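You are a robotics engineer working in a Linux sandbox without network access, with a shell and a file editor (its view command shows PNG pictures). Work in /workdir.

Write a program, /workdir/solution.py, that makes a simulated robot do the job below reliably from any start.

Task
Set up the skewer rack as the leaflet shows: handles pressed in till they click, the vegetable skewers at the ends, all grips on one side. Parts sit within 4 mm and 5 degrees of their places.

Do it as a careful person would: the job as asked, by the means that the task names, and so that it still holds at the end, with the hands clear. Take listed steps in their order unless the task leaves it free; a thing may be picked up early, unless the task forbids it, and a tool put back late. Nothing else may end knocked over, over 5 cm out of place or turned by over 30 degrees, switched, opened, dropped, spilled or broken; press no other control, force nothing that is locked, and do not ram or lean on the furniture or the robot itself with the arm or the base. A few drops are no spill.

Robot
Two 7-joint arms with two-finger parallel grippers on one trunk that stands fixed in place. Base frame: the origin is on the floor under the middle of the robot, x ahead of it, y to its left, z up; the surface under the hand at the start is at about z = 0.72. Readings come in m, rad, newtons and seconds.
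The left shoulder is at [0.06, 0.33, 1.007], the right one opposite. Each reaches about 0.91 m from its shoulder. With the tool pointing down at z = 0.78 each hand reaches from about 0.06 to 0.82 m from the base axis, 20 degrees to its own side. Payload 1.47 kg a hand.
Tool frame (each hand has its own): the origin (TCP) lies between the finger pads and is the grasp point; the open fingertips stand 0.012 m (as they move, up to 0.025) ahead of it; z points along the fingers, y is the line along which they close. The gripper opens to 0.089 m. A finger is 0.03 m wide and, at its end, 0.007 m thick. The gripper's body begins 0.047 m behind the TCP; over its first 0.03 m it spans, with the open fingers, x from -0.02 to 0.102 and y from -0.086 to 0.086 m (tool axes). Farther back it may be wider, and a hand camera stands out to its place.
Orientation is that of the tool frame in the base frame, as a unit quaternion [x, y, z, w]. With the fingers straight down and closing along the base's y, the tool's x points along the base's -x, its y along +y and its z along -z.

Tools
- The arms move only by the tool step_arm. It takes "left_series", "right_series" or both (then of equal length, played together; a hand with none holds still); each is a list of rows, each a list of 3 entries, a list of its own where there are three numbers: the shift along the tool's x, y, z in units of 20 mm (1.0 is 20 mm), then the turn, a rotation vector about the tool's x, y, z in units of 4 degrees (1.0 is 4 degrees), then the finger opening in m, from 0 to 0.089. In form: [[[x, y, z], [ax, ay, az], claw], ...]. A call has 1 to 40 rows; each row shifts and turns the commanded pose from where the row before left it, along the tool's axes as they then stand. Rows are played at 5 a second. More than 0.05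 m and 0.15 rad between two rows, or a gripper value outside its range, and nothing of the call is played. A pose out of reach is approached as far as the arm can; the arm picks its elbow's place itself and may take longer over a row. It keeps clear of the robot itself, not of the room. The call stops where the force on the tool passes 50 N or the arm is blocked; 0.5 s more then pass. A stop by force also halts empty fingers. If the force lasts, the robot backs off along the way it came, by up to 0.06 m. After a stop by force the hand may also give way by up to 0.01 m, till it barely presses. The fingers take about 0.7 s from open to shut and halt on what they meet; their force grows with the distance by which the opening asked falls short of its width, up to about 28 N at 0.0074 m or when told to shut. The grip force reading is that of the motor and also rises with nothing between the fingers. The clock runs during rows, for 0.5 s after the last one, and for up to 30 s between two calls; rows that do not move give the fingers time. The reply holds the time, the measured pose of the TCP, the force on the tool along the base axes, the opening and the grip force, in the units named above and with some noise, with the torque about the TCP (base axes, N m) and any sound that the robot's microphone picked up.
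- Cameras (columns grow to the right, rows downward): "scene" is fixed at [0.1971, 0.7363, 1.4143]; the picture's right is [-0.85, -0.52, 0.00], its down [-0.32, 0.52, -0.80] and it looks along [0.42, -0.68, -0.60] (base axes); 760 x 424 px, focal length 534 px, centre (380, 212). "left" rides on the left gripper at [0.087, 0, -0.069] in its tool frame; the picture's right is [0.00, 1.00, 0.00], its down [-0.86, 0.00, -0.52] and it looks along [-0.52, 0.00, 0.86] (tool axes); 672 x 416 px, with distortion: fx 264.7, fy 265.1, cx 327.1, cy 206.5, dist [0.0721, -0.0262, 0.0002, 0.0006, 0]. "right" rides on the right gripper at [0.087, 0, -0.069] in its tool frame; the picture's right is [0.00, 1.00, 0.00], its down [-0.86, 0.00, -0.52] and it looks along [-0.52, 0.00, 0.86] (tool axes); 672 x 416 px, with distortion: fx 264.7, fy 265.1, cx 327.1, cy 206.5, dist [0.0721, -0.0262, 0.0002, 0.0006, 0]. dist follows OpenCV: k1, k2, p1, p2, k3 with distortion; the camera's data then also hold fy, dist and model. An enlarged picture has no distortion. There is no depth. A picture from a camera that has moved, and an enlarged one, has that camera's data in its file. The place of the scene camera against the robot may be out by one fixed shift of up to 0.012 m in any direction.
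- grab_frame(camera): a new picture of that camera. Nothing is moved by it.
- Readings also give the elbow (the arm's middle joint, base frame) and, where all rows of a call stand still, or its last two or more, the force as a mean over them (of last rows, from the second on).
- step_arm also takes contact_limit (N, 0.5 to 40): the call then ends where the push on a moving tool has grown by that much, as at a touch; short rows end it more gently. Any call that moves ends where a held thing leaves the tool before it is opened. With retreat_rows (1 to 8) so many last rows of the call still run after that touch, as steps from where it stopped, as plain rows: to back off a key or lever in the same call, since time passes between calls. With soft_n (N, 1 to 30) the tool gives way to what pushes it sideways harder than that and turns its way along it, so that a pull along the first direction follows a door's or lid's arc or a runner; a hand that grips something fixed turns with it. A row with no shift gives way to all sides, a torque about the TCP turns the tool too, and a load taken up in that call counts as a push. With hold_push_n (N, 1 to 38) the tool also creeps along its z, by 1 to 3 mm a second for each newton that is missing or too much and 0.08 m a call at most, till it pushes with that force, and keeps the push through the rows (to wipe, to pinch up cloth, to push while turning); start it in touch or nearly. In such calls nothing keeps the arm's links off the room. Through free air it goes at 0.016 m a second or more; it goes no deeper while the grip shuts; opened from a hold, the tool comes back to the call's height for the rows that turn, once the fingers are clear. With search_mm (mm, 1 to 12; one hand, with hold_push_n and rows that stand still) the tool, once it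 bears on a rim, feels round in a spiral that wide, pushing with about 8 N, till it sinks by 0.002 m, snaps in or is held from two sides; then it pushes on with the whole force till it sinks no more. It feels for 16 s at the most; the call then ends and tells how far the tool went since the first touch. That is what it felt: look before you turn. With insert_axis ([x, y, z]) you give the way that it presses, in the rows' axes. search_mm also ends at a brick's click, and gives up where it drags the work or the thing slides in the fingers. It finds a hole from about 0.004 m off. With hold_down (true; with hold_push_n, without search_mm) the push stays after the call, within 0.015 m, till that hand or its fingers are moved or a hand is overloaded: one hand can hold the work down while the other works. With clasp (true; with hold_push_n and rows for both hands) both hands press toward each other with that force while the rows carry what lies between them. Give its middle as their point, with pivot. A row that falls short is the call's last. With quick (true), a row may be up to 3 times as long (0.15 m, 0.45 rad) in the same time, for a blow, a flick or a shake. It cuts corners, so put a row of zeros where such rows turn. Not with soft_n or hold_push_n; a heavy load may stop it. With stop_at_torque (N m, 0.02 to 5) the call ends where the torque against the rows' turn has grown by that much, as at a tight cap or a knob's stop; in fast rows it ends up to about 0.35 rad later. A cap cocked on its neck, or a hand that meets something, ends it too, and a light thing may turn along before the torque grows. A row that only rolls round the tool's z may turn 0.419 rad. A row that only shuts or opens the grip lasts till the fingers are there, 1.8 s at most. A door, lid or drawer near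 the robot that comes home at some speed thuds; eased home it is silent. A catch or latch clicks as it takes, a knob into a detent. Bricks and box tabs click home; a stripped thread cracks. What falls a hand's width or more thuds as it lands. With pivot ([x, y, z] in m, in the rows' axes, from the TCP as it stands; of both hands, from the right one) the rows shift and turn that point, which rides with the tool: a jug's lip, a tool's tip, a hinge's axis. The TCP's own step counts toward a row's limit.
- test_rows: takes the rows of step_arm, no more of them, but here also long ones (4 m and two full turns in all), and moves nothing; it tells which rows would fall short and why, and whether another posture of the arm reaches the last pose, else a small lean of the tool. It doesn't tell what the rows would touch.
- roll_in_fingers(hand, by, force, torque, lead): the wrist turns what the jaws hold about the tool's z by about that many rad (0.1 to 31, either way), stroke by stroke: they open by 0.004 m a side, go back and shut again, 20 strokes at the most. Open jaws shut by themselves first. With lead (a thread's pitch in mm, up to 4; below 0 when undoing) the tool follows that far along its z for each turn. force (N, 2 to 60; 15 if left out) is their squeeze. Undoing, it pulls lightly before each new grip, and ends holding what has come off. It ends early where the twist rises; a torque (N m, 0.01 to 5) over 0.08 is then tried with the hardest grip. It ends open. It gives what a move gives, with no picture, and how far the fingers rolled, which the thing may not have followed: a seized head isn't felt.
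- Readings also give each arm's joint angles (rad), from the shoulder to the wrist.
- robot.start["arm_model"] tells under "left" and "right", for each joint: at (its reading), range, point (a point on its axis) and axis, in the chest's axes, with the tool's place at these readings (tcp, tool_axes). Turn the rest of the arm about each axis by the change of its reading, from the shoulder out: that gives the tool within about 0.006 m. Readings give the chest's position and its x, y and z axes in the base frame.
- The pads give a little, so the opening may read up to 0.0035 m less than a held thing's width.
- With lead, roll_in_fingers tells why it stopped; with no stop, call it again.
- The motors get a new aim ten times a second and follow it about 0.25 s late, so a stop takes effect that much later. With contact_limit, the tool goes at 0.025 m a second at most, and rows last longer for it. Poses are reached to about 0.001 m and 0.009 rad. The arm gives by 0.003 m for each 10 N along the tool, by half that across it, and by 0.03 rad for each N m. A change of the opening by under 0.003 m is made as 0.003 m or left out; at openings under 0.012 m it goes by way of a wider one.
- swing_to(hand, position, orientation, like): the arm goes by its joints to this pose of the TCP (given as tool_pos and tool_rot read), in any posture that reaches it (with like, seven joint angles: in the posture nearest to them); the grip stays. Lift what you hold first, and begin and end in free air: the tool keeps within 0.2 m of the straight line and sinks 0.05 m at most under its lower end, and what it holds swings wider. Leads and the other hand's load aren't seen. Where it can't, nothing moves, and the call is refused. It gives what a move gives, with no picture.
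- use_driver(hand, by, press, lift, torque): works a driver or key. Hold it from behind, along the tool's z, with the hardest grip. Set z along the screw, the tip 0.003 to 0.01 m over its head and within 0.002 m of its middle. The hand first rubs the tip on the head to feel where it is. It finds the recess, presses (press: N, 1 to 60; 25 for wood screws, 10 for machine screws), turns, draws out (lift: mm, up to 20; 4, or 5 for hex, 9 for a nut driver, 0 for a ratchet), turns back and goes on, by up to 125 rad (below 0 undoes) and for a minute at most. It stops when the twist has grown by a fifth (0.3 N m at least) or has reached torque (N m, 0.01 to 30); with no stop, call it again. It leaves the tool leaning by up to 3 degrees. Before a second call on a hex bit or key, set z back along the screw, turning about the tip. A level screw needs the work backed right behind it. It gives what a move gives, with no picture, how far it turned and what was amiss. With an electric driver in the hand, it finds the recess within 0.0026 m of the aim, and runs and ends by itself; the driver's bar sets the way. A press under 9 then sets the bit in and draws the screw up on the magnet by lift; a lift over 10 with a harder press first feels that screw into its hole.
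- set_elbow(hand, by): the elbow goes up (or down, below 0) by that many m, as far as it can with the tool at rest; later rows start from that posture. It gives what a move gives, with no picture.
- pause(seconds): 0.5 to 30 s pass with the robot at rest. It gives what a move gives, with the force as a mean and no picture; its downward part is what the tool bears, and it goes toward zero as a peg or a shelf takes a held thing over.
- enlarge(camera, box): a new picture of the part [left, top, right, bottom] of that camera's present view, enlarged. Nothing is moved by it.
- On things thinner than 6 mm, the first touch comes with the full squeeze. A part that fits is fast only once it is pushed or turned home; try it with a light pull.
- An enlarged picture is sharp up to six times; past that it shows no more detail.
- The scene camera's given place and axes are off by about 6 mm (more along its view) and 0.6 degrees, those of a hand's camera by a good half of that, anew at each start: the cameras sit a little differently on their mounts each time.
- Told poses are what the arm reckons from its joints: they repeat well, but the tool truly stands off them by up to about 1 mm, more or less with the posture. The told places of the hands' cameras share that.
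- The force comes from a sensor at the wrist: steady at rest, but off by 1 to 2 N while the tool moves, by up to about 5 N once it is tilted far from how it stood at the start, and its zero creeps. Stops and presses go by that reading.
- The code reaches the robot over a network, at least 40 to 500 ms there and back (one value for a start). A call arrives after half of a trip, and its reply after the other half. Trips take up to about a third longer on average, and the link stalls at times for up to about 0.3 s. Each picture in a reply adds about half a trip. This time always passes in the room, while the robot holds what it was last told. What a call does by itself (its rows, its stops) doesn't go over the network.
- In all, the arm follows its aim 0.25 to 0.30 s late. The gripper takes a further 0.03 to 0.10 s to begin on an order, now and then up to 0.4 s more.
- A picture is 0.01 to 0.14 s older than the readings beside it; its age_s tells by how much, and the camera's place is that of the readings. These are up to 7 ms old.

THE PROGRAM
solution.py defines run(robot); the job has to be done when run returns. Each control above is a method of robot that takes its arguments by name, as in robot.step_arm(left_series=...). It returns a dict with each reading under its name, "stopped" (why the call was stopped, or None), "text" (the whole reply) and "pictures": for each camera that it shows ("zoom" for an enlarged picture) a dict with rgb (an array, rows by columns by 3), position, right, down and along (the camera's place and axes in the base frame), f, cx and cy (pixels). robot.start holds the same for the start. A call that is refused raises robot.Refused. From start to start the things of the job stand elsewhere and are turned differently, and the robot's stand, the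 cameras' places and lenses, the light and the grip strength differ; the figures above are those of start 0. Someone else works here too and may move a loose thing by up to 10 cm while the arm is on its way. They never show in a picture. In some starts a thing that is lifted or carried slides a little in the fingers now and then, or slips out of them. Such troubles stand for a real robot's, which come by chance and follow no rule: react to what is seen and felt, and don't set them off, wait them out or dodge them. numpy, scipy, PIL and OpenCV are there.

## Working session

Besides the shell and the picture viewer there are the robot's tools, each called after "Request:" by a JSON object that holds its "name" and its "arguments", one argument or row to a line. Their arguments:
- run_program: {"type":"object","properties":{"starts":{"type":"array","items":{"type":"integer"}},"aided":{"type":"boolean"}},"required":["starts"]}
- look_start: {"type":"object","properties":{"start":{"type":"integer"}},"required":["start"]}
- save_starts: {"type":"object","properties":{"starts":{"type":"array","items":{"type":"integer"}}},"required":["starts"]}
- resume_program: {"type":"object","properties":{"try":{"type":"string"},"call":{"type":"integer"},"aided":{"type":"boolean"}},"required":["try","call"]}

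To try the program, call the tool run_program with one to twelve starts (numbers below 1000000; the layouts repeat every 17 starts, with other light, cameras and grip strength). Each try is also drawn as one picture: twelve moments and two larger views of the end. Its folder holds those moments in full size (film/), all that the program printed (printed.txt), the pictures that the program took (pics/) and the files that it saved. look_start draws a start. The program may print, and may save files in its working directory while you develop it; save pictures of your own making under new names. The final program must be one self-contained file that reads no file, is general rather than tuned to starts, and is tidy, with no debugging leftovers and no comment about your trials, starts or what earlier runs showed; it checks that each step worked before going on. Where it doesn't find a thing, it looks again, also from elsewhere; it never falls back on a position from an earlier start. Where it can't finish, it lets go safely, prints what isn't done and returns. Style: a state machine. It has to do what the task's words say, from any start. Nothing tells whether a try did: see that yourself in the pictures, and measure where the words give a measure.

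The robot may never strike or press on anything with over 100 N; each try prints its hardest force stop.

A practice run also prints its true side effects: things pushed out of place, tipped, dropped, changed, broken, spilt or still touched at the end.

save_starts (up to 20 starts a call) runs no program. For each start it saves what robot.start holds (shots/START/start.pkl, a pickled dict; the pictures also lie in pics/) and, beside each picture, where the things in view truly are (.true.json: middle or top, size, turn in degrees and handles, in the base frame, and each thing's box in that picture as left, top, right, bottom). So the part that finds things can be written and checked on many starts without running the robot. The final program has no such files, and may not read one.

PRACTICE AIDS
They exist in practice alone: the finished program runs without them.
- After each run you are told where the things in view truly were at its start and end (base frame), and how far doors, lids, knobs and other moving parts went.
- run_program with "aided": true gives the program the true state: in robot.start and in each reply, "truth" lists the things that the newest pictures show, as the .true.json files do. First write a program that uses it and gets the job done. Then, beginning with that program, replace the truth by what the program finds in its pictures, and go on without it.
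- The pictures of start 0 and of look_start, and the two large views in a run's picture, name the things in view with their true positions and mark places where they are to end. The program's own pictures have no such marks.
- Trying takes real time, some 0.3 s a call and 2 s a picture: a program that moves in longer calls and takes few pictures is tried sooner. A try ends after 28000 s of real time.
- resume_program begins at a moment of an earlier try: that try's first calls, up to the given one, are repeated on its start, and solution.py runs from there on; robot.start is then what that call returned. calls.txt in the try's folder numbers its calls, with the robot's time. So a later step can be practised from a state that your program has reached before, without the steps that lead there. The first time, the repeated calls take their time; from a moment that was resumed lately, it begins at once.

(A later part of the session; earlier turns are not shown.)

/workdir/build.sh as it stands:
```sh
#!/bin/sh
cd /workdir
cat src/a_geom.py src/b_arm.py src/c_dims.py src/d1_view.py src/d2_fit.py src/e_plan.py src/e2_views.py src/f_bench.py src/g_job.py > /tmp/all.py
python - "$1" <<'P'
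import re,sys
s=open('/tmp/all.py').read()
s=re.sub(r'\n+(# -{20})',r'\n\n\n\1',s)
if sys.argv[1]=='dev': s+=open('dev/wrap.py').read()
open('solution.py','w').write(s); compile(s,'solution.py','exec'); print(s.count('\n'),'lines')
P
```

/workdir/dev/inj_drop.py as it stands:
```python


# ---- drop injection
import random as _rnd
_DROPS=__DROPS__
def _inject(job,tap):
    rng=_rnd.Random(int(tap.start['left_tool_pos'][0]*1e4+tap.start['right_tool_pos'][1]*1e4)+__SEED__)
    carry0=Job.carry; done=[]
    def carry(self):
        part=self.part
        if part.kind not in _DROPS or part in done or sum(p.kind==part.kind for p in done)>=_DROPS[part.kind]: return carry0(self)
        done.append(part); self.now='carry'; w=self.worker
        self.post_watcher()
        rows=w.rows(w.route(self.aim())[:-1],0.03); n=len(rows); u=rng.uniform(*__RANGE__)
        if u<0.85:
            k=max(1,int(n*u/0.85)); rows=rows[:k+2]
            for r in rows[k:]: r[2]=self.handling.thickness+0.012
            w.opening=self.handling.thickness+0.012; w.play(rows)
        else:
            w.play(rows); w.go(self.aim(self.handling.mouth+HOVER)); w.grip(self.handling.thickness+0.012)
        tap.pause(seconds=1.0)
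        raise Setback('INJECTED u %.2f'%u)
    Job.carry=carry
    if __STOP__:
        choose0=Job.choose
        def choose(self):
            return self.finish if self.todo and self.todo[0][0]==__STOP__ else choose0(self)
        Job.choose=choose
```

Request:
{"name": "run_program", "arguments": {
  "starts": [200,201,202,203,204,205,206,207,208,209,210,211],
  "aided": false
}}

```text
start 200: the program ran to its end; ended at 781 s after 360 calls; force stops 0; side effects: none; picture: runs/027_start200/film.png
truly, at the start (base frame, m): skewer rack base middle [0.519, 0.074, 0.731], turned 41.0 degrees; drip pan middle [0.881, 0.415, 0.733], turned 16.0 degrees; notched rail middle [0.643, 0.392, 0.756], turned -98.0 degrees; notched rail middle [0.697, 0.384, 0.756], turned -98.0 degrees; vegetable skewer middle [0.684, -0.187, 0.737], turned -79.0 degrees; lamb skewer middle [0.676, -0.146, 0.737], turned -81.0 degrees; lamb skewer middle [0.691, -0.227, 0.737], turned -79.0 degrees; lamb skewer middle [0.713, -0.348, 0.737], turned -80.0 degrees; lamb skewer middle [0.698, -0.267, 0.737], turned -79.0 degrees; vegetable skewer middle [0.705, -0.308, 0.737], turned -80.0 degrees; rack handle middle [0.594, 0.46, 0.765], turned -8.0 degrees; rack handle middle [0.577, 0.341, 0.765], turned -8.0 degrees; skewer platter middle [0.698, -0.247, 0.725], turned -80.0 degrees; press lid middle [0.6, 0.56, 0.737], turned -90.0 degrees; press handle middle [0.58, 0.7, 0.729], turned -90.0 degrees; press spindle middle [0.71, 0.57, 0.772], turned -90.0 degrees
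truly, at the end (base frame, m): skewer rack base middle [0.519, 0.074, 0.731], turned 41.0 degrees; drip pan middle [0.519, 0.075, 0.741], turned 42.0 degrees; notched rail middle [0.565, 0.019, 0.758], turned -139.0 degrees; notched rail middle [0.472, 0.127, 0.758], turned -139.0 degrees; vegetable skewer middle [0.591, 0.119, 0.778], turned 41.0 degrees; lamb skewer middle [0.565, 0.096, 0.778], turned 41.0 degrees; lamb skewer middle [0.54, 0.074, 0.778], turned 41.0 degrees; lamb skewer middle [0.488, 0.03, 0.778], turned 41.0 degrees; lamb skewer middle [0.514, 0.052, 0.778], turned 40.0 degrees; vegetable skewer middle [0.463, 0.007, 0.778], turned 40.0 degrees; rack handle middle [0.422, -0.01, 0.767], turned -140.0 degrees; rack handle middle [0.616, 0.157, 0.767], turned 41.0 degrees; rail holder middle [0.64, 0.393, 0.73], turned -98.0 degrees; skewer platter middle [0.698, -0.247, 0.725], turned -80.0 degrees; press lid middle [0.6, 0.56, 0.737], turned -90.0 degrees; press spindle middle [0.71, 0.57, 0.772], turned -90.0 degrees
The skewer rack is set up.

start 201: the program ran to its end; ended at 777 s after 360 calls; force stops 0; side effects: none; picture: runs/027_start201/film.png
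truly, at the start (base frame, m): skewer rack base middle [0.653, 0.072, 0.731], turned 11.0 degrees; drip pan middle [0.883, 0.417, 0.733], turned 136.0 degrees; notched rail middle [0.482, 0.395, 0.756], turned -69.0 degrees; notched rail middle [0.533, 0.415, 0.756], turned -69.0 degrees; vegetable skewer middle [0.672, -0.139, 0.737], turned -86.0 degrees; lamb skewer middle [0.67, -0.098, 0.737], turned -88.0 degrees; lamb skewer middle [0.674, -0.18, 0.737], turned -87.0 degrees; lamb skewer middle [0.679, -0.302, 0.737], turned -88.0 degrees; lamb skewer middle [0.676, -0.221, 0.737], turned -86.0 degrees; vegetable skewer middle [0.677, -0.262, 0.737], turned -87.0 degrees; rack handle middle [0.406, 0.43, 0.765], turned 21.0 degrees; rack handle middle [0.45, 0.318, 0.765], turned 21.0 degrees; rail holder middle [0.48, 0.394, 0.73], turned -69.0 degrees; skewer platter middle [0.678, -0.2, 0.725], turned -87.0 degrees
truly, at the end (base frame, m): skewer rack base middle [0.633, 0.076, 0.731], turned 10.0 degrees; drip pan middle [0.633, 0.074, 0.741], turned -170.0 degrees; notched rail middle [0.646, 0.004, 0.758], turned -170.0 degrees; notched rail middle [0.62, 0.146, 0.758], turned -170.0 degrees; vegetable skewer middle [0.719, 0.078, 0.778], turned 10.0 degrees; lamb skewer middle [0.686, 0.072, 0.778], turned 10.0 degrees; lamb skewer middle [0.653, 0.065, 0.778], turned 10.0 degrees; lamb skewer middle [0.586, 0.055, 0.778], turned 10.0 degrees; lamb skewer middle [0.619, 0.061, 0.778], turned 10.0 degrees; vegetable skewer middle [0.553, 0.048, 0.778], turned 10.0 degrees; rack handle middle [0.507, 0.053, 0.767], turned 10.0 degrees; rack handle middle [0.759, 0.099, 0.767], turned 10.0 degrees; rail holder middle [0.481, 0.395, 0.73], turned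 -69.0 degrees; skewer platter middle [0.678, -0.2, 0.725], turned -87.0 degrees; press lid middle [0.6, 0.61, 0.737], turned -90.0 degrees; press spindle middle [0.71, 0.62, 0.772], turned -90.0 degrees
The skewer rack is set up.

start 202: the program ran to its end; ended at 695 s after 371 calls; force stops 0; side effects: none; picture: runs/027_start202/film.png
truly, at the start (base frame, m): skewer rack base middle [0.678, 0.085, 0.731], turned 173.0 degrees; drip pan middle [0.755, 0.347, 0.733], turned -79.0 degrees; notched rail middle [0.549, 0.362, 0.756], turned -68.0 degrees; notched rail middle [0.6, 0.383, 0.756], turned -68.0 degrees; vegetable skewer middle [0.681, -0.139, 0.737], turned -94.0 degrees; lamb skewer middle [0.685, -0.098, 0.737], turned -96.0 degrees; lamb skewer middle [0.678, -0.18, 0.737], turned -95.0 degrees; lamb skewer middle [0.667, -0.302, 0.737], turned -96.0 degrees; lamb skewer middle [0.674, -0.221, 0.737], turned -94.0 degrees; vegetable skewer middle [0.67, -0.262, 0.737], turned -95.0 degrees; rack handle middle [0.473, 0.396, 0.765], turned 22.0 degrees; rack handle middle [0.518, 0.285, 0.765], turned 22.0 degrees; skewer platter middle [0.679, -0.201, 0.725], turned -95.0 degrees; rail holder middle [0.547, 0.362, 0.73], turned -68.0 degrees
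truly, at the end (base frame, m): skewer rack base middle [0.639, 0.091, 0.731], turned 173.0 degrees; drip pan middle [0.639, 0.092, 0.741], turned 173.0 degrees; notched rail middle [0.63, 0.021, 0.758], turned 173.0 degrees; notched rail middle [0.647, 0.161, 0.758], turned -7.0 degrees; vegetable skewer middle [0.721, 0.069, 0.778], turned -6.0 degrees; lamb skewer middle [0.586, 0.084, 0.778], turned -7.0 degrees; lamb skewer middle [0.689, 0.073, 0.778], turned -7.0 degrees; lamb skewer middle [0.62, 0.08, 0.778], turned -6.0 degrees; lamb skewer middle [0.654, 0.076, 0.778], turned -7.0 degrees; vegetable skewer middle [0.553, 0.089, 0.778], turned -7.0 degrees; rack handle middle [0.512, 0.106, 0.767], turned -7.0 degrees; rack handle middle [0.766, 0.076, 0.767], turned -7.0 degrees; rail holder middle [0.546, 0.361, 0.73], turned -68.0 degrees; skewer platter middle [0.679, -0.201, 0.725], turned -95.0 degrees; press lid middle [0.6, 0.56, 0.737], turned -90.0 degrees; press spindle middle [0.71, 0.57, 0.772], turned -90.0 degrees
The skewer rack is set up.

start 203: the program ran to its end; ended at 672 s after 377 calls; force stops 0; side effects: none; picture: runs/027_start203/film.png
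truly, at the start (base frame, m): skewer rack base middle [0.591, 0.023, 0.731], turned 168.0 degrees; drip pan middle [0.782, 0.296, 0.733], turned -77.0 degrees; notched rail middle [0.585, 0.318, 0.756], turned -105.0 degrees; notched rail middle [0.638, 0.304, 0.756], turned -105.0 degrees; vegetable skewer middle [0.659, -0.224, 0.737], turned -64.0 degrees; lamb skewer middle [0.642, -0.186, 0.737], turned -66.0 degrees; lamb skewer middle [0.677, -0.261, 0.737], turned -64.0 degrees; lamb skewer middle [0.729, -0.372, 0.737], turned -65.0 degrees; lamb skewer middle [0.694, -0.298, 0.737], turned -64.0 degrees; vegetable skewer middle [0.712, -0.335, 0.737], turned -65.0 degrees; rack handle middle [0.545, 0.391, 0.765], turned -15.0 degrees; rack handle middle [0.513, 0.276, 0.765], turned -15.0 degrees; rail holder middle [0.583, 0.319, 0.73], turned -105.0 degrees; skewer platter middle [0.688, -0.278, 0.725], turned -65.0 degrees
truly, at the end (base frame, m): skewer rack base middle [0.591, 0.023, 0.731], turned 168.0 degrees; drip pan middle [0.592, 0.024, 0.741], turned 168.0 degrees; notched rail middle [0.605, 0.092, 0.758], turned 168.0 degrees; notched rail middle [0.576, -0.047, 0.758], turned 168.0 degrees; vegetable skewer middle [0.671, -0.007, 0.778], turned -11.0 degrees; lamb skewer middle [0.638, -0.002, 0.778], turned -12.0 degrees; lamb skewer middle [0.604, 0.007, 0.778], turned -12.0 degrees; lamb skewer middle [0.538, 0.021, 0.778], turned -12.0 degrees; lamb skewer middle [0.571, 0.013, 0.778], turned -12.0 degrees; vegetable skewer middle [0.505, 0.027, 0.778], turned -12.0 degrees; rack handle middle [0.465, 0.049, 0.767], turned -12.0 degrees; rack handle middle [0.716, -0.004, 0.767], turned -12.0 degrees; rail holder middle [0.583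, 0.319, 0.73], turned -106.0 degrees; skewer platter middle [0.688, -0.278, 0.725], turned -65.0 degrees; press lid middle [0.6, 0.51, 0.737], turned -90.0 degrees; press spindle middle [0.71, 0.52, 0.772], turned -90.0 degrees
The skewer rack is set up.

start 204: the program ran to its end; ended at 694 s after 374 calls; force stops 0; side effects: none; picture: runs/027_start204/film.png
truly, at the start (base frame, m): skewer rack base middle [0.687, 0.015, 0.731], turned -76.0 degrees; drip pan middle [0.749, 0.352, 0.733], turned -87.0 degrees; notched rail middle [0.565, 0.329, 0.756], turned -84.0 degrees; notched rail middle [0.62, 0.335, 0.756], turned -84.0 degrees; vegetable skewer middle [0.566, -0.238, 0.737], turned -93.0 degrees; lamb skewer middle [0.569, -0.196, 0.737], turned -95.0 degrees; lamb skewer middle [0.563, -0.278, 0.737], turned -94.0 degrees; lamb skewer middle [0.553, -0.401, 0.737], turned -95.0 degrees; lamb skewer middle [0.56, -0.319, 0.737], turned -93.0 degrees; vegetable skewer middle [0.556, -0.36, 0.737], turned -94.0 degrees; rack handle middle [0.501, 0.382, 0.765], turned 6.0 degrees; rack handle middle [0.514, 0.263, 0.765], turned 6.0 degrees; rail holder middle [0.563, 0.329, 0.73], turned -84.0 degrees; skewer platter middle [0.564, -0.299, 0.725], turned -94.0 degrees
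truly, at the end (base frame, m): skewer rack base middle [0.651, 0.022, 0.731], turned -76.0 degrees; drip pan middle [0.652, 0.022, 0.741], turned -76.0 degrees; notched rail middle [0.582, 0.005, 0.758], turned -76.0 degrees; notched rail middle [0.72, 0.038, 0.758], turned -76.0 degrees; vegetable skewer middle [0.619, 0.102, 0.778], turned -76.0 degrees; lamb skewer middle [0.626, 0.068, 0.778], turned -76.0 degrees; lamb skewer middle [0.635, 0.036, 0.778], turned -76.0 degrees; lamb skewer middle [0.65, -0.031, 0.778], turned -76.0 degrees; lamb skewer middle [0.642, 0.002, 0.778], turned -76.0 degrees; vegetable skewer middle [0.658, -0.064, 0.778], turned -76.0 degrees; rack handle middle [0.621, 0.146, 0.767], turned -76.0 degrees; rack handle middle [0.682, -0.103, 0.767], turned -76.0 degrees; rail holder middle [0.563, 0.329, 0.73], turned -84.0 degrees; skewer platter middle [0.564, -0.299, 0.725], turned -94.0 degrees; press lid middle [0.55, 0.51, 0.737], turned -90.0 degrees; press spindle middle [0.66, 0.52, 0.772], turned -90.0 degrees
The skewer rack is set up.

start 205: the program ran to its end; ended at 628 s after 356 calls; force stops 0; side effects: none; picture: runs/027_start205/film.png
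truly, at the start (base frame, m): skewer rack base middle [0.502, -0.018, 0.731], turned -155.0 degrees; drip pan middle [0.856, 0.258, 0.733], turned 6.0 degrees; notched rail middle [0.499, 0.264, 0.756], turned -86.0 degrees; notched rail middle [0.554, 0.268, 0.756], turned -86.0 degrees; vegetable skewer middle [0.556, -0.285, 0.737], turned -81.0 degrees; lamb skewer middle [0.55, -0.244, 0.737], turned -83.0 degrees; lamb skewer middle [0.561, -0.326, 0.737], turned -82.0 degrees; lamb skewer middle [0.577, -0.447, 0.737], turned -83.0 degrees; lamb skewer middle [0.566, -0.367, 0.737], turned -81.0 degrees; vegetable skewer middle [0.572, -0.407, 0.737], turned -82.0 degrees; rack handle middle [0.437, 0.321, 0.765], turned 4.0 degrees; rack handle middle [0.445, 0.201, 0.765], turned 4.0 degrees; skewer platter middle [0.567, -0.346, 0.725], turned -82.0 degrees; rail holder middle [0.497, 0.264, 0.73], turned -86.0 degrees
truly, at the end (base frame, m): skewer rack base middle [0.502, -0.018, 0.731], turned -155.0 degrees; drip pan middle [0.502, -0.016, 0.741], turned 25.0 degrees; notched rail middle [0.533, -0.083, 0.758], turned -155.0 degrees; notched rail middle [0.473, 0.047, 0.758], turned -155.0 degrees; vegetable skewer middle [0.585, 0.006, 0.778], turned 25.0 degrees; lamb skewer middle [0.554, -0.008, 0.778], turned 25.0 degrees; lamb skewer middle [0.523, -0.022, 0.778], turned 25.0 degrees; lamb skewer middle [0.462, -0.05, 0.778], turned 25.0 degrees; lamb skewer middle [0.492, -0.036, 0.778], turned 25.0 degrees; vegetable skewer middle [0.431, -0.064, 0.778], turned 25.0 degrees; rack handle middle [0.386, -0.071, 0.767], turned 24.0 degrees; rack handle middle [0.619, 0.036, 0.767], turned 25.0 degrees; skewer platter middle [0.567, -0.346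, 0.725], turned -82.0 degrees; rail holder middle [0.495, 0.264, 0.73], turned -86.0 degrees; press spindle middle [0.66, 0.47, 0.772], turned -90.0 degrees; press lid middle [0.55, 0.46, 0.737], turned -90.0 degrees
The skewer rack is set up.

start 206: the program ran to its end; ended at 838 s after 418 calls; force stops 0; side effects: none; picture: runs/027_start206/film.png
truly, at the start (base frame, m): skewer rack base middle [0.555, 0.016, 0.731], turned 149.0 degrees; drip pan middle [0.683, 0.325, 0.733], turned -80.0 degrees; notched rail middle [0.48, 0.301, 0.756], turned -91.0 degrees; notched rail middle [0.535, 0.3, 0.756], turned -91.0 degrees; vegetable skewer middle [0.647, -0.254, 0.737], turned -87.0 degrees; lamb skewer middle [0.646, -0.213, 0.737], turned -89.0 degrees; lamb skewer middle [0.649, -0.295, 0.737], turned -87.0 degrees; lamb skewer middle [0.654, -0.418, 0.737], turned -88.0 degrees; lamb skewer middle [0.65, -0.336, 0.737], turned -87.0 degrees; vegetable skewer middle [0.652, -0.377, 0.737], turned -88.0 degrees; rack handle middle [0.423, 0.362, 0.765], turned -1.0 degrees; rack handle middle [0.42, 0.243, 0.765], turned -1.0 degrees; rail holder middle [0.478, 0.301, 0.73], turned -91.0 degrees; skewer platter middle [0.653, -0.315, 0.725], turned -88.0 degrees
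truly, at the end (base frame, m): skewer rack base middle [0.555, 0.016, 0.731], turned 149.0 degrees; drip pan middle [0.555, 0.015, 0.741], turned -30.0 degrees; notched rail middle [0.591, 0.075, 0.758], turned -31.0 degrees; notched rail middle [0.519, -0.045, 0.758], turned 149.0 degrees; vegetable skewer middle [0.621, -0.039, 0.778], turned -31.0 degrees; lamb skewer middle [0.591, -0.021, 0.778], turned -31.0 degrees; lamb skewer middle [0.563, -0.004, 0.778], turned -31.0 degrees; lamb skewer middle [0.505, 0.03, 0.778], turned -31.0 degrees; lamb skewer middle [0.534, 0.014, 0.778], turned -31.0 degrees; vegetable skewer middle [0.475, 0.048, 0.778], turned -31.0 degrees; rack handle middle [0.445, 0.081, 0.767], turned -31.0 degrees; rack handle middle [0.665, -0.049, 0.767], turned -31.0 degrees; rail holder middle [0.476, 0.301, 0.73], turned -92.0 degrees; skewer platter middle [0.653, -0.315, 0.725], turned -88.0 degrees; press lid middle [0.55, 0.51, 0.737], turned -90.0 degrees; press spindle middle [0.66, 0.52, 0.772], turned -90.0 degrees
carry: the right arm stopped: stopped in row 18 (left hand): the held thing left the tool; the commanded pose is now the measured one
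carry: the right arm stopped: stopped in row 8 (right hand): the held thing left the tool; the commanded pose is now the measured one
The skewer rack is set up.

start 207: the program ran to its end; ended at 722 s after 370 calls; force stops 0; side effects: none; picture: runs/027_start207/film.png
truly, at the start (base frame, m): skewer rack base middle [0.588, 0.036, 0.731], turned 157.0 degrees; drip pan middle [0.697, 0.304, 0.733], turned -92.0 degrees; notched rail middle [0.527, 0.315, 0.756], turned -101.0 degrees; notched rail middle [0.581, 0.304, 0.756], turned -101.0 degrees; vegetable skewer middle [0.685, -0.248, 0.737], turned -91.0 degrees; lamb skewer middle [0.686, -0.207, 0.737], turned -93.0 degrees; lamb skewer middle [0.683, -0.289, 0.737], turned -91.0 degrees; lamb skewer middle [0.679, -0.412, 0.737], turned -92.0 degrees; lamb skewer middle [0.682, -0.33, 0.737], turned -91.0 degrees; vegetable skewer middle [0.681, -0.371, 0.737], turned -92.0 degrees; rack handle middle [0.482, 0.385, 0.765], turned -11.0 degrees; rack handle middle [0.459, 0.267, 0.765], turned -11.0 degrees; skewer platter middle [0.686, -0.309, 0.725], turned -92.0 degrees; rail holder middle [0.525, 0.315, 0.73], turned -101.0 degrees
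truly, at the end (base frame, m): skewer rack base middle [0.588, 0.036, 0.731], turned 157.0 degrees; drip pan middle [0.589, 0.037, 0.741], turned 157.0 degrees; notched rail middle [0.616, 0.099, 0.758], turned 157.0 degrees; notched rail middle [0.561, -0.03, 0.758], turned 157.0 degrees; vegetable skewer middle [0.662, -0.006, 0.778], turned -23.0 degrees; lamb skewer middle [0.63, 0.005, 0.778], turned -23.0 degrees; lamb skewer middle [0.598, 0.017, 0.778], turned -23.0 degrees; lamb skewer middle [0.536, 0.044, 0.778], turned -23.0 degrees; lamb skewer middle [0.567, 0.031, 0.778], turned -23.0 degrees; vegetable skewer middle [0.505, 0.058, 0.778], turned -23.0 degrees; rack handle middle [0.471, 0.086, 0.767], turned -23.0 degrees; rack handle middle [0.706, -0.015, 0.767], turned -23.0 degrees; rail holder middle [0.525, 0.315, 0.73], turned -101.0 degrees; press lid middle [0.55, 0.51, 0.737], turned -90.0 degrees; press spindle middle [0.66, 0.52, 0.772], turned -90.0 degrees; skewer platter middle [0.686, -0.309, 0.725], turned -92.0 degrees
The skewer rack is set up.

start 208: the program ran to its end; ended at 731 s after 365 calls; force stops 0; side effects: none; picture: runs/027_start208/film.png
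truly, at the start (base frame, m): skewer rack base middle [0.521, 0.028, 0.731], turned -165.0 degrees; drip pan middle [0.772, 0.437, 0.733], turned 0.0 degrees; notched rail middle [0.489, 0.335, 0.756], turned -112.0 degrees; notched rail middle [0.54, 0.314, 0.756], turned -112.0 degrees; vegetable skewer middle [0.627, -0.193, 0.737], turned -87.0 degrees; lamb skewer middle [0.625, -0.152, 0.737], turned -89.0 degrees; lamb skewer middle [0.628, -0.234, 0.737], turned -87.0 degrees; lamb skewer middle [0.634, -0.357, 0.737], turned -88.0 degrees; lamb skewer middle [0.63, -0.275, 0.737], turned -87.0 degrees; vegetable skewer middle [0.632, -0.316, 0.737], turned -88.0 degrees; rack handle middle [0.458, 0.412, 0.765], turned -22.0 degrees; rack handle middle [0.413, 0.301, 0.765], turned -22.0 degrees; skewer platter middle [0.632, -0.254, 0.725], turned -88.0 degrees; rail holder middle [0.487, 0.335, 0.73], turned -112.0 degrees
truly, at the end (base frame, m): skewer rack base middle [0.521, 0.028, 0.731], turned -165.0 degrees; drip pan middle [0.522, 0.027, 0.741], turned 15.0 degrees; notched rail middle [0.504, 0.098, 0.758], turned -165.0 degrees; notched rail middle [0.539, -0.039, 0.758], turned -165.0 degrees; vegetable skewer middle [0.606, 0.038, 0.778], turned 15.0 degrees; lamb skewer middle [0.574, 0.029, 0.778], turned 15.0 degrees; lamb skewer middle [0.541, 0.021, 0.778], turned 14.0 degrees; lamb skewer middle [0.476, 0.004, 0.778], turned 14.0 degrees; lamb skewer middle [0.507, 0.012, 0.778], turned 15.0 degrees; vegetable skewer middle [0.442, -0.005, 0.778], turned 15.0 degrees; rack handle middle [0.398, -0.004, 0.767], turned -165.0 degrees; rack handle middle [0.645, 0.061, 0.767], turned 15.0 degrees; rail holder middle [0.487, 0.336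, 0.73], turned -113.0 degrees; skewer platter middle [0.632, -0.254, 0.725], turned -88.0 degrees; press lid middle [0.55, 0.56, 0.737], turned -90.0 degrees; press spindle middle [0.66, 0.57, 0.772], turned -90.0 degrees
The skewer rack is set up.

start 209: the program ran to its end; ended at 642 s after 354 calls; force stops 0; side effects: none; picture: runs/027_start209/film.png
truly, at the start (base frame, m): skewer rack base middle [0.574, 0.02, 0.731], turned 173.0 degrees; drip pan middle [0.791, 0.33, 0.733], turned -124.0 degrees; notched rail middle [0.459, 0.26, 0.756], turned -83.0 degrees; notched rail middle [0.513, 0.266, 0.756], turned -83.0 degrees; vegetable skewer middle [0.525, -0.186, 0.737], turned -86.0 degrees; lamb skewer middle [0.522, -0.145, 0.737], turned -88.0 degrees; lamb skewer middle [0.527, -0.227, 0.737], turned -86.0 degrees; lamb skewer middle [0.534, -0.35, 0.737], turned -87.0 degrees; lamb skewer middle [0.529, -0.268, 0.737], turned -86.0 degrees; vegetable skewer middle [0.532, -0.309, 0.737], turned -87.0 degrees; rack handle middle [0.394, 0.313, 0.765], turned 7.0 degrees; rack handle middle [0.408, 0.193, 0.765], turned 7.0 degrees; rail holder middle [0.457, 0.259, 0.73], turned -83.0 degrees; skewer platter middle [0.531, -0.247, 0.725], turned -87.0 degrees
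truly, at the end (base frame, m): skewer rack base middle [0.574, 0.02, 0.731], turned 173.0 degrees; drip pan middle [0.575, 0.021, 0.741], turned 173.0 degrees; notched rail middle [0.583, 0.09, 0.758], turned 173.0 degrees; notched rail middle [0.565, -0.051, 0.758], turned 173.0 degrees; vegetable skewer middle [0.658, -0.004, 0.778], turned -7.0 degrees; lamb skewer middle [0.623, 0.0, 0.778], turned -7.0 degrees; lamb skewer middle [0.59, 0.005, 0.778], turned -7.0 degrees; lamb skewer middle [0.522, 0.014, 0.778], turned -7.0 degrees; lamb skewer middle [0.556, 0.009, 0.778], turned -7.0 degrees; vegetable skewer middle [0.488, 0.018, 0.778], turned -7.0 degrees; rack handle middle [0.447, 0.036, 0.767], turned -7.0 degrees; rack handle middle [0.701, 0.003, 0.767], turned -7.0 degrees; rail holder middle [0.457, 0.26, 0.73], turned -84.0 degrees; skewer platter middle [0.531, -0.247, 0.725], turned -87.0 degrees; press lid middle [0.55, 0.51, 0.737], turned -90.0 degrees; press spindle middle [0.66, 0.52, 0.772], turned -90.0 degrees
The skewer rack is set up.

start 210: the program ran to its end; ended at 981 s after 418 calls; force stops 0; side effects: none; picture: runs/027_start210/film.png
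truly, at the start (base frame, m): skewer rack base middle [0.663, 0.044, 0.731], turned 162.0 degrees; drip pan middle [0.757, 0.35, 0.733], turned -119.0 degrees; notched rail middle [0.496, 0.32, 0.756], turned -54.0 degrees; notched rail middle [0.541, 0.352, 0.756], turned -54.0 degrees; vegetable skewer middle [0.66, -0.189, 0.737], turned -91.0 degrees; lamb skewer middle [0.662, -0.148, 0.737], turned -93.0 degrees; lamb skewer middle [0.658, -0.23, 0.737], turned -92.0 degrees; lamb skewer middle [0.653, -0.353, 0.737], turned -93.0 degrees; lamb skewer middle [0.657, -0.271, 0.737], turned -91.0 degrees; vegetable skewer middle [0.655, -0.312, 0.737], turned -92.0 degrees; rack handle middle [0.414, 0.335, 0.765], turned 36.0 degrees; rack handle middle [0.484, 0.238, 0.765], turned 36.0 degrees; rail holder middle [0.495, 0.319, 0.73], turned -54.0 degrees; skewer platter middle [0.661, -0.251, 0.725], turned -92.0 degrees
truly, at the end (base frame, m): skewer rack base middle [0.626, 0.054, 0.731], turned 163.0 degrees; drip pan middle [0.627, 0.054, 0.741], turned 163.0 degrees; notched rail middle [0.604, -0.014, 0.758], turned -17.0 degrees; notched rail middle [0.647, 0.121, 0.758], turned -17.0 degrees; vegetable skewer middle [0.702, 0.016, 0.778], turned -17.0 degrees; lamb skewer middle [0.67, 0.026, 0.778], turned -18.0 degrees; lamb skewer middle [0.638, 0.036, 0.778], turned -18.0 degrees; lamb skewer middle [0.573, 0.056, 0.778], turned -18.0 degrees; lamb skewer middle [0.605, 0.048, 0.778], turned -17.0 degrees; vegetable skewer middle [0.54, 0.067, 0.778], turned -18.0 degrees; rack handle middle [0.504, 0.092, 0.767], turned -17.0 degrees; rack handle middle [0.748, 0.016, 0.767], turned -17.0 degrees; rail holder middle [0.494, 0.319, 0.73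], turned -55.0 degrees; skewer platter middle [0.661, -0.251, 0.725], turned -92.0 degrees; press lid middle [0.6, 0.56, 0.737], turned -90.0 degrees; press spindle middle [0.71, 0.57, 0.772], turned -90.0 degrees
carry: the left arm stopped: stopped in row 4 (left hand): the held thing left the tool; the commanded pose is now the measured one
The skewer rack is set up.

start 211: the program ran to its end; ended at 752 s after 358 calls; force stops 0; side effects: none; picture: runs/027_start211/film.png
truly, at the start (base frame, m): skewer rack base middle [0.601, 0.059, 0.731], turned 174.0 degrees; drip pan middle [0.844, 0.36, 0.733], turned -161.0 degrees; notched rail middle [0.626, 0.306, 0.756], turned -80.0 degrees; notched rail middle [0.68, 0.316, 0.756], turned -80.0 degrees; vegetable skewer middle [0.7, -0.162, 0.737], turned -81.0 degrees; lamb skewer middle [0.693, -0.121, 0.737], turned -83.0 degrees; lamb skewer middle [0.705, -0.203, 0.737], turned -81.0 degrees; lamb skewer middle [0.723, -0.324, 0.737], turned -82.0 degrees; lamb skewer middle [0.711, -0.243, 0.737], turned -81.0 degrees; vegetable skewer middle [0.717, -0.284, 0.737], turned -82.0 degrees; rack handle middle [0.559, 0.356, 0.765], turned 10.0 degrees; rack handle middle [0.579, 0.238, 0.765], turned 10.0 degrees; rail holder middle [0.624, 0.306, 0.73], turned -80.0 degrees
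truly, at the end (base frame, m): skewer rack base middle [0.601, 0.059, 0.731], turned 174.0 degrees; drip pan middle [0.601, 0.06, 0.741], turned 174.0 degrees; notched rail middle [0.594, -0.011, 0.758], turned 174.0 degrees; notched rail middle [0.609, 0.131, 0.758], turned 174.0 degrees; vegetable skewer middle [0.684, 0.037, 0.778], turned -6.0 degrees; lamb skewer middle [0.65, 0.04, 0.778], turned -6.0 degrees; lamb skewer middle [0.617, 0.043, 0.778], turned -6.0 degrees; lamb skewer middle [0.549, 0.052, 0.778], turned -6.0 degrees; lamb skewer middle [0.583, 0.047, 0.778], turned -6.0 degrees; vegetable skewer middle [0.515, 0.055, 0.778], turned -6.0 degrees; rack handle middle [0.474, 0.073, 0.767], turned -6.0 degrees; rack handle middle [0.728, 0.046, 0.767], turned -6.0 degrees; rail holder middle [0.624, 0.306, 0.73], turned -80.0 degrees; press lid middle [0.65, 0.51, 0.737], turned -90.0 degrees; skewer platter middle [0.711, -0.223, 0.725], turned -82.0 degrees; press spindle middle [0.76, 0.52, 0.772], turned -90.0 degrees
The skewer rack is set up.
```

```bash
cd /workdir; cp solution.py dev/final_027.py; rm -rf src_v5; cp -r src src_v5; ls runs/027_start206; ls runs/027_start206/film; cat runs/027_start206/printed.txt; grep -l "truly" -r runs/027_start206 | head; df -h /workdir | tail -1
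```

```text
calls.txt
film
film.png
pics
printed.txt
solution.py
00_0s.png
01_40s.png
02_69s.png
03_108s.png
04_139s.png
05_196s.png
06_253s.png
07_351s.png
08_439s.png
09_615s.png
10_734s.png
11_838s.png
carry: the right arm stopped: stopped in row 18 (left hand): the held thing left the tool; the commanded pose is now the measured one
carry: the right arm stopped: stopped in row 8 (right hand): the held thing left the tool; the commanded pose is now the measured one
The skewer rack is set up.
/dev/vda        252G  7.6G   74G  10% /
```

View /workdir/runs/027_start206/film.png

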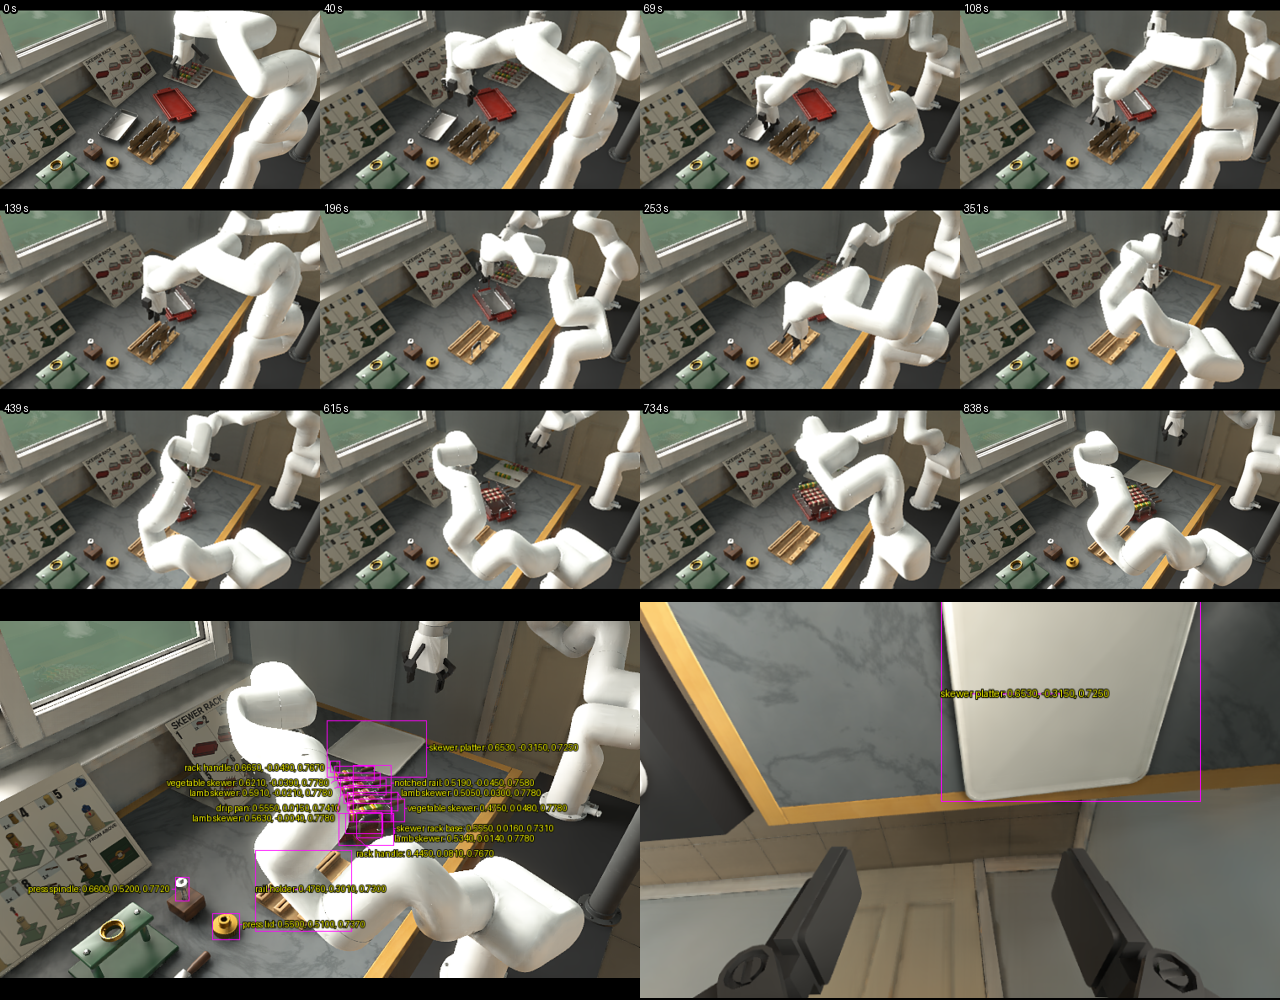

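```bash
cd /workdir; cat > dev/judge.py <<'E'
# rows: start: base | pan | rail rail | handle handle | veg veg | lamb x4  (x y z yaw in mm / deg)
import sys,numpy as np
for line in open(sys.argv[1]):
    s,rest=line.split(':'); v=np.array(rest.replace('|',' ').replace(',',' ').split(),float).reshape(12,4)
    yaw=v[0,3]; h=v[4,:2]-v[5,:2]; a=np.arctan2(h[1],h[0]); a+=np.pi*np.round((np.radians(yaw)-a)/np.pi)
    a=np.clip(a,np.radians(yaw-.5),np.radians(yaw+.5)); R=np.array([[np.cos(a),-np.sin(a)],[np.sin(a),np.cos(a)]])
    L=np.c_[(v[1:,:2]-v[0,:2])@R,v[1:,2]]; side=np.sign(L[5:,1].mean())
    sg=np.sign
    T=[(0,0,741)]+[(0,71*sg(p[1]),758) for p in L[1:3]]+[(128*sg(p[0]),0,767) for p in L[3:5]]+[(85*sg(p[0]),12.5*side,778) for p in L[5:7]]
    T+=[(min((-51,-17,17,51),key=lambda n:abs(n-p[0])),12.5*side,778) for p in L[7:]]
    d=np.linalg.norm(L-T,axis=1); t=abs((v[1:,3]-yaw+90)%180-90)
    ok=d.max()<4 and t.max()<5 and len(set(T))==11 and (L[3:5,2]<=767).all()
    print(s,'ok ' if ok else 'BAD','worst %.1f mm %d deg'%(d.max(),t.max()),d.round(1))
E
cat > dev/end027.txt <<'E'
200: 519 74 731 41|519 75 741 42|565 19 758 -139,472 127 758 -139|422 -10 767 -140,616 157 767 41|591 119 778 41,463 7 778 40|565 96 778 41,540 74 778 41,488 30 778 41,514 52 778 40
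201: 633 76 731 10|633 74 741 -170|646 4 758 -170,620 146 758 -170|507 53 767 10,759 99 767 10|719 78 778 10,553 48 778 10|686 72 778 10,653 65 778 10,586 55 778 10,619 61 778 10
202: 639 91 731 173|639 92 741 173|630 21 758 173,647 161 758 -7|512 106 767 -7,766 76 767 -7|721 69 778 -6,553 89 778 -7|586 84 778 -7,689 73 778 -7,620 80 778 -6,654 76 778 -7
203: 591 23 731 168|592 24 741 168|605 92 758 168,576 -47 758 168|465 49 767 -12,716 -4 767 -12|671 -7 778 -11,505 27 778 -12|638 -2 778 -12,604 7 778 -12,538 21 778 -12,571 13 778 -12
204: 651 22 731 -76|652 22 741 -76|582 5 758 -76,720 38 758 -76|621 146 767 -76,682 -103 767 -76|619 102 778 -76,658 -64 778 -76|626 68 778 -76,635 36 778 -76,650 -31 778 -76,642 2 778 -76
205: 502 -18 731 -155|502 -16 741 25|533 -83 758 -155,473 47 758 -155|386 -71 767 24,619 36 767 25|585 6 778 25,431 -64 778 25|554 -8 778 25,523 -22 778 25,462 -50 778 25,492 -36 778 25
206: 555 16 731 149|555 15 741 -30|591 75 758 -31,519 -45 758 149|445 81 767 -31,665 -49 767 -31|621 -39 778 -31,475 48 778 -31|591 -21 778 -31,563 -4 778 -31,505 30 778 -31,534 14 778 -31
207: 588 36 731 157|589 37 741 157|616 99 758 157,561 -30 758 157|471 86 767 -23,706 -15 767 -23|662 -6 778 -23,505 58 778 -23|630 5 778 -23,598 17 778 -23,536 44 778 -23,567 31 778 -23
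208: 521 28 731 -165|522 27 741 15|504 98 758 -165,539 -39 758 -165|398 -4 767 -165,645 61 767 15|606 38 778 15,442 -5 778 15|574 29 778 15,541 21 778 14,476 4 778 14,507 12 778 15
209: 574 20 731 173|575 21 741 173|583 90 758 173,565 -51 758 173|447 36 767 -7,701 3 767 -7|658 -4 778 -7,488 18 778 -7|623 0 778 -7,590 5 778 -7,522 14 778 -7,556 9 778 -7
210: 626 54 731 163|627 54 741 163|604 -14 758 -17,647 121 758 -17|504 92 767 -17,748 16 767 -17|702 16 778 -17,540 67 778 -18|670 26 778 -18,638 36 778 -18,573 56 778 -18,605 48 778 -17
211: 601 59 731 174|601 60 741 174|594 -11 758 174,609 131 758 174|474 73 767 -6,728 46 767 -6|684 37 778 -6,515 55 778 -6|650 40 778 -6,617 43 778 -6,549 52 778 -6,583 47 778 -6
E
python dev/judge.py dev/end027.txt
```

```text
200 ok  worst 2.1 mm 1 deg [1.  1.2 1.1 0.5 0.5 1.1 2.1 2.  1.6 1.4 1.5]
201 ok  worst 2.2 mm 0 deg [2.  2.2 0.3 0.1 0.1 1.  1.4 1.  2.  1.  0.6]
202 ok  worst 1.1 mm 1 deg [1.  0.8 0.6 0.1 0.1 1.  0.5 1.1 0.9 0.9 0.7]
203 ok  worst 2.3 mm 1 deg [1.4 0.8 0.6 0.9 0.6 0.6 1.4 2.3 1.1 0.6 1.5]
204 ok  worst 1.2 mm 0 deg [1.  0.1 0.9 0.6 0.9 0.6 1.2 0.9 0.5 1.1 1. ]
205 ok  worst 2.0 mm 1 deg [2.  1.5 0.8 0.5 0.9 0.6 1.3 0.4 0.4 1.3 0.5]
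206 ok  worst 2.1 mm 1 deg [1.  2.1 0.2 0.2 0.2 1.3 0.7 1.6 0.7 1.2 0.1]
207 ok  worst 3.2 mm 0 deg [1.4 2.2 1.3 0.8 0.6 3.2 0.1 0.6 1.1 0.7 0.5]
208 ok  worst 1.7 mm 1 deg [1.4 1.7 1.7 1.  0.5 0.6 0.7 0.5 0.9 1.6 0.8]
209 ok  worst 1.5 mm 0 deg [1.4 0.4 0.6 0.5 0.5 1.5 0.6 1.  0.9 0.3 0.9]
210 ok  worst 1.6 mm 1 deg [1.  0.9 0.8 0.2 0.2 1.6 1.2 1.3 1.1 1.4 1.4]
211 ok  worst 1.8 mm 0 deg [1.  0.8 1.5 0.5 0.6 0.6 0.6 1.2 1.8 0.1 1.4]
```

```bash
cd /workdir; grep -n "TIPPED =" src_v*/*.py; for d in runs/0*; do v=$(grep -h "^TIPPED =" $d/solution.py 2>/dev/null | cut -c1-22); [ -n "$v" ] && echo "${d:5:3} $v"; done | uniq -c; ls dev; cat dev/mkdrop.sh; grep -h JUDGE runs/026*/out.txt
```

```text
src_v3/g_job.py:32:TIPPED = pose(roll=28 * DEG)    # a skewer that has fallen is let go like this, so that its blade tips flat
src_v4/g_job.py:32:TIPPED = 28 * DEG        # a skewer that has fallen is let go at this roll, so that its blade tips flat
src_v5/g_job.py:32:TIPPED = 28 * DEG        # a skewer that has fallen is let go at this roll, so that its blade tips flat
      4 019 TIPPED = pose(roll=28 
     12 020 TIPPED = pose(roll=28 
     12 024 TIPPED = 28 * DEG     
      6 025 TIPPED = 28 * DEG     
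      8 026 TIPPED = 28 * DEG     
     12 027 TIPPED = 28 * DEG     
b1.py
b2.py
b3.py
c1.py
col.py
d1.py
d2.py
d3.py
d4.py
data.py
droop.py
e1.py
e2.py
e3.py
e4.py
end027.txt
f1.py
f2.py
f3.py
final_027.py
g1.py
g2.py
g3.py
h1.py
h2.py
h3.py
hb.py
he10.npy
inj_data.py
inj_drop.py
judge.py
k1.py
k2.py
lay.py
lib0.py
lint.py
m1.py
m2.py
m3.py
m4.py
m5.py
mb.py
meas.py
mkdrop.sh
mounts.pkl
odd.py
p1.py
p2.py
post.py
proto.py
q1.py
r1.py
rec.py
s1.py
s2.py
story.sh
sub.py
t.py
v1.py
v2.py
v3.py
v4.py
vis.py
w.py
wrap.py
#!/bin/sh
cd /workdir; ./build.sh dev; sed "s/__DROPS__/$1/; s/__SEED__/$2/; s/__RANGE__/$3/; s/__STOP__/$4/g" dev/inj_drop.py >> solution.py; python -c "compile(open('solution.py').read(),'s','exec')"
JUDGE BAD p2.2 r1.0 r1.2 h1.0 h1.1 l2.2/90/90 l1.4 l-1.8 l2.3 v2.3 v2.2
JUDGE BAD p1.0 r1.6/0/4 r1.2/0/3 h0.6 h0.9 l2.6 l2.0/-3/90 l0.7/0/180 l0.3 v1.7/0/179 v-0.7
JUDGE BAD p1.4 r2.7/0/4 r1.3 h1.0 h0.9 l4.4 l34.6 l68.5 l102.4 v-236.7/82/0 v-268.0/82/0
JUDGE BAD p2.2 r0.8 r0.3 h0.3 h0.9 l-1.1 l0.8 l1.3 l0.9 v2.8/-90/90 v1.2
JUDGE BAD p2.0 r1.5/0/3 r0.6 h0.6 h0.6 l-90.5/69/162 l-121.8/69/162 l-154.3/69/162 l-187.3/69/162 v-203.4/-75/0 v-287.7/-75/0
JUDGE BAD p2.2 r2.2/-0/4 r1.4 h0.8 h0.4 l15.2/-2/90 l37.7/-2/90 l70.1/-2/90 l103.6/-2/90 v-261.4/61/0 v-217.1/61/0
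JUDGE BAD p2.0 r1.2/-0/2 r1.1 h0.2 h0.8 l1.8 l1.9 l2.1 l3.4 v1.3/-6/90 v0.7
JUDGE ok p2.0 r1.5 r0.1 h0.1 h1.1 l1.8 l1.1 l1.1 l1.1 v0.4 v1.2
```

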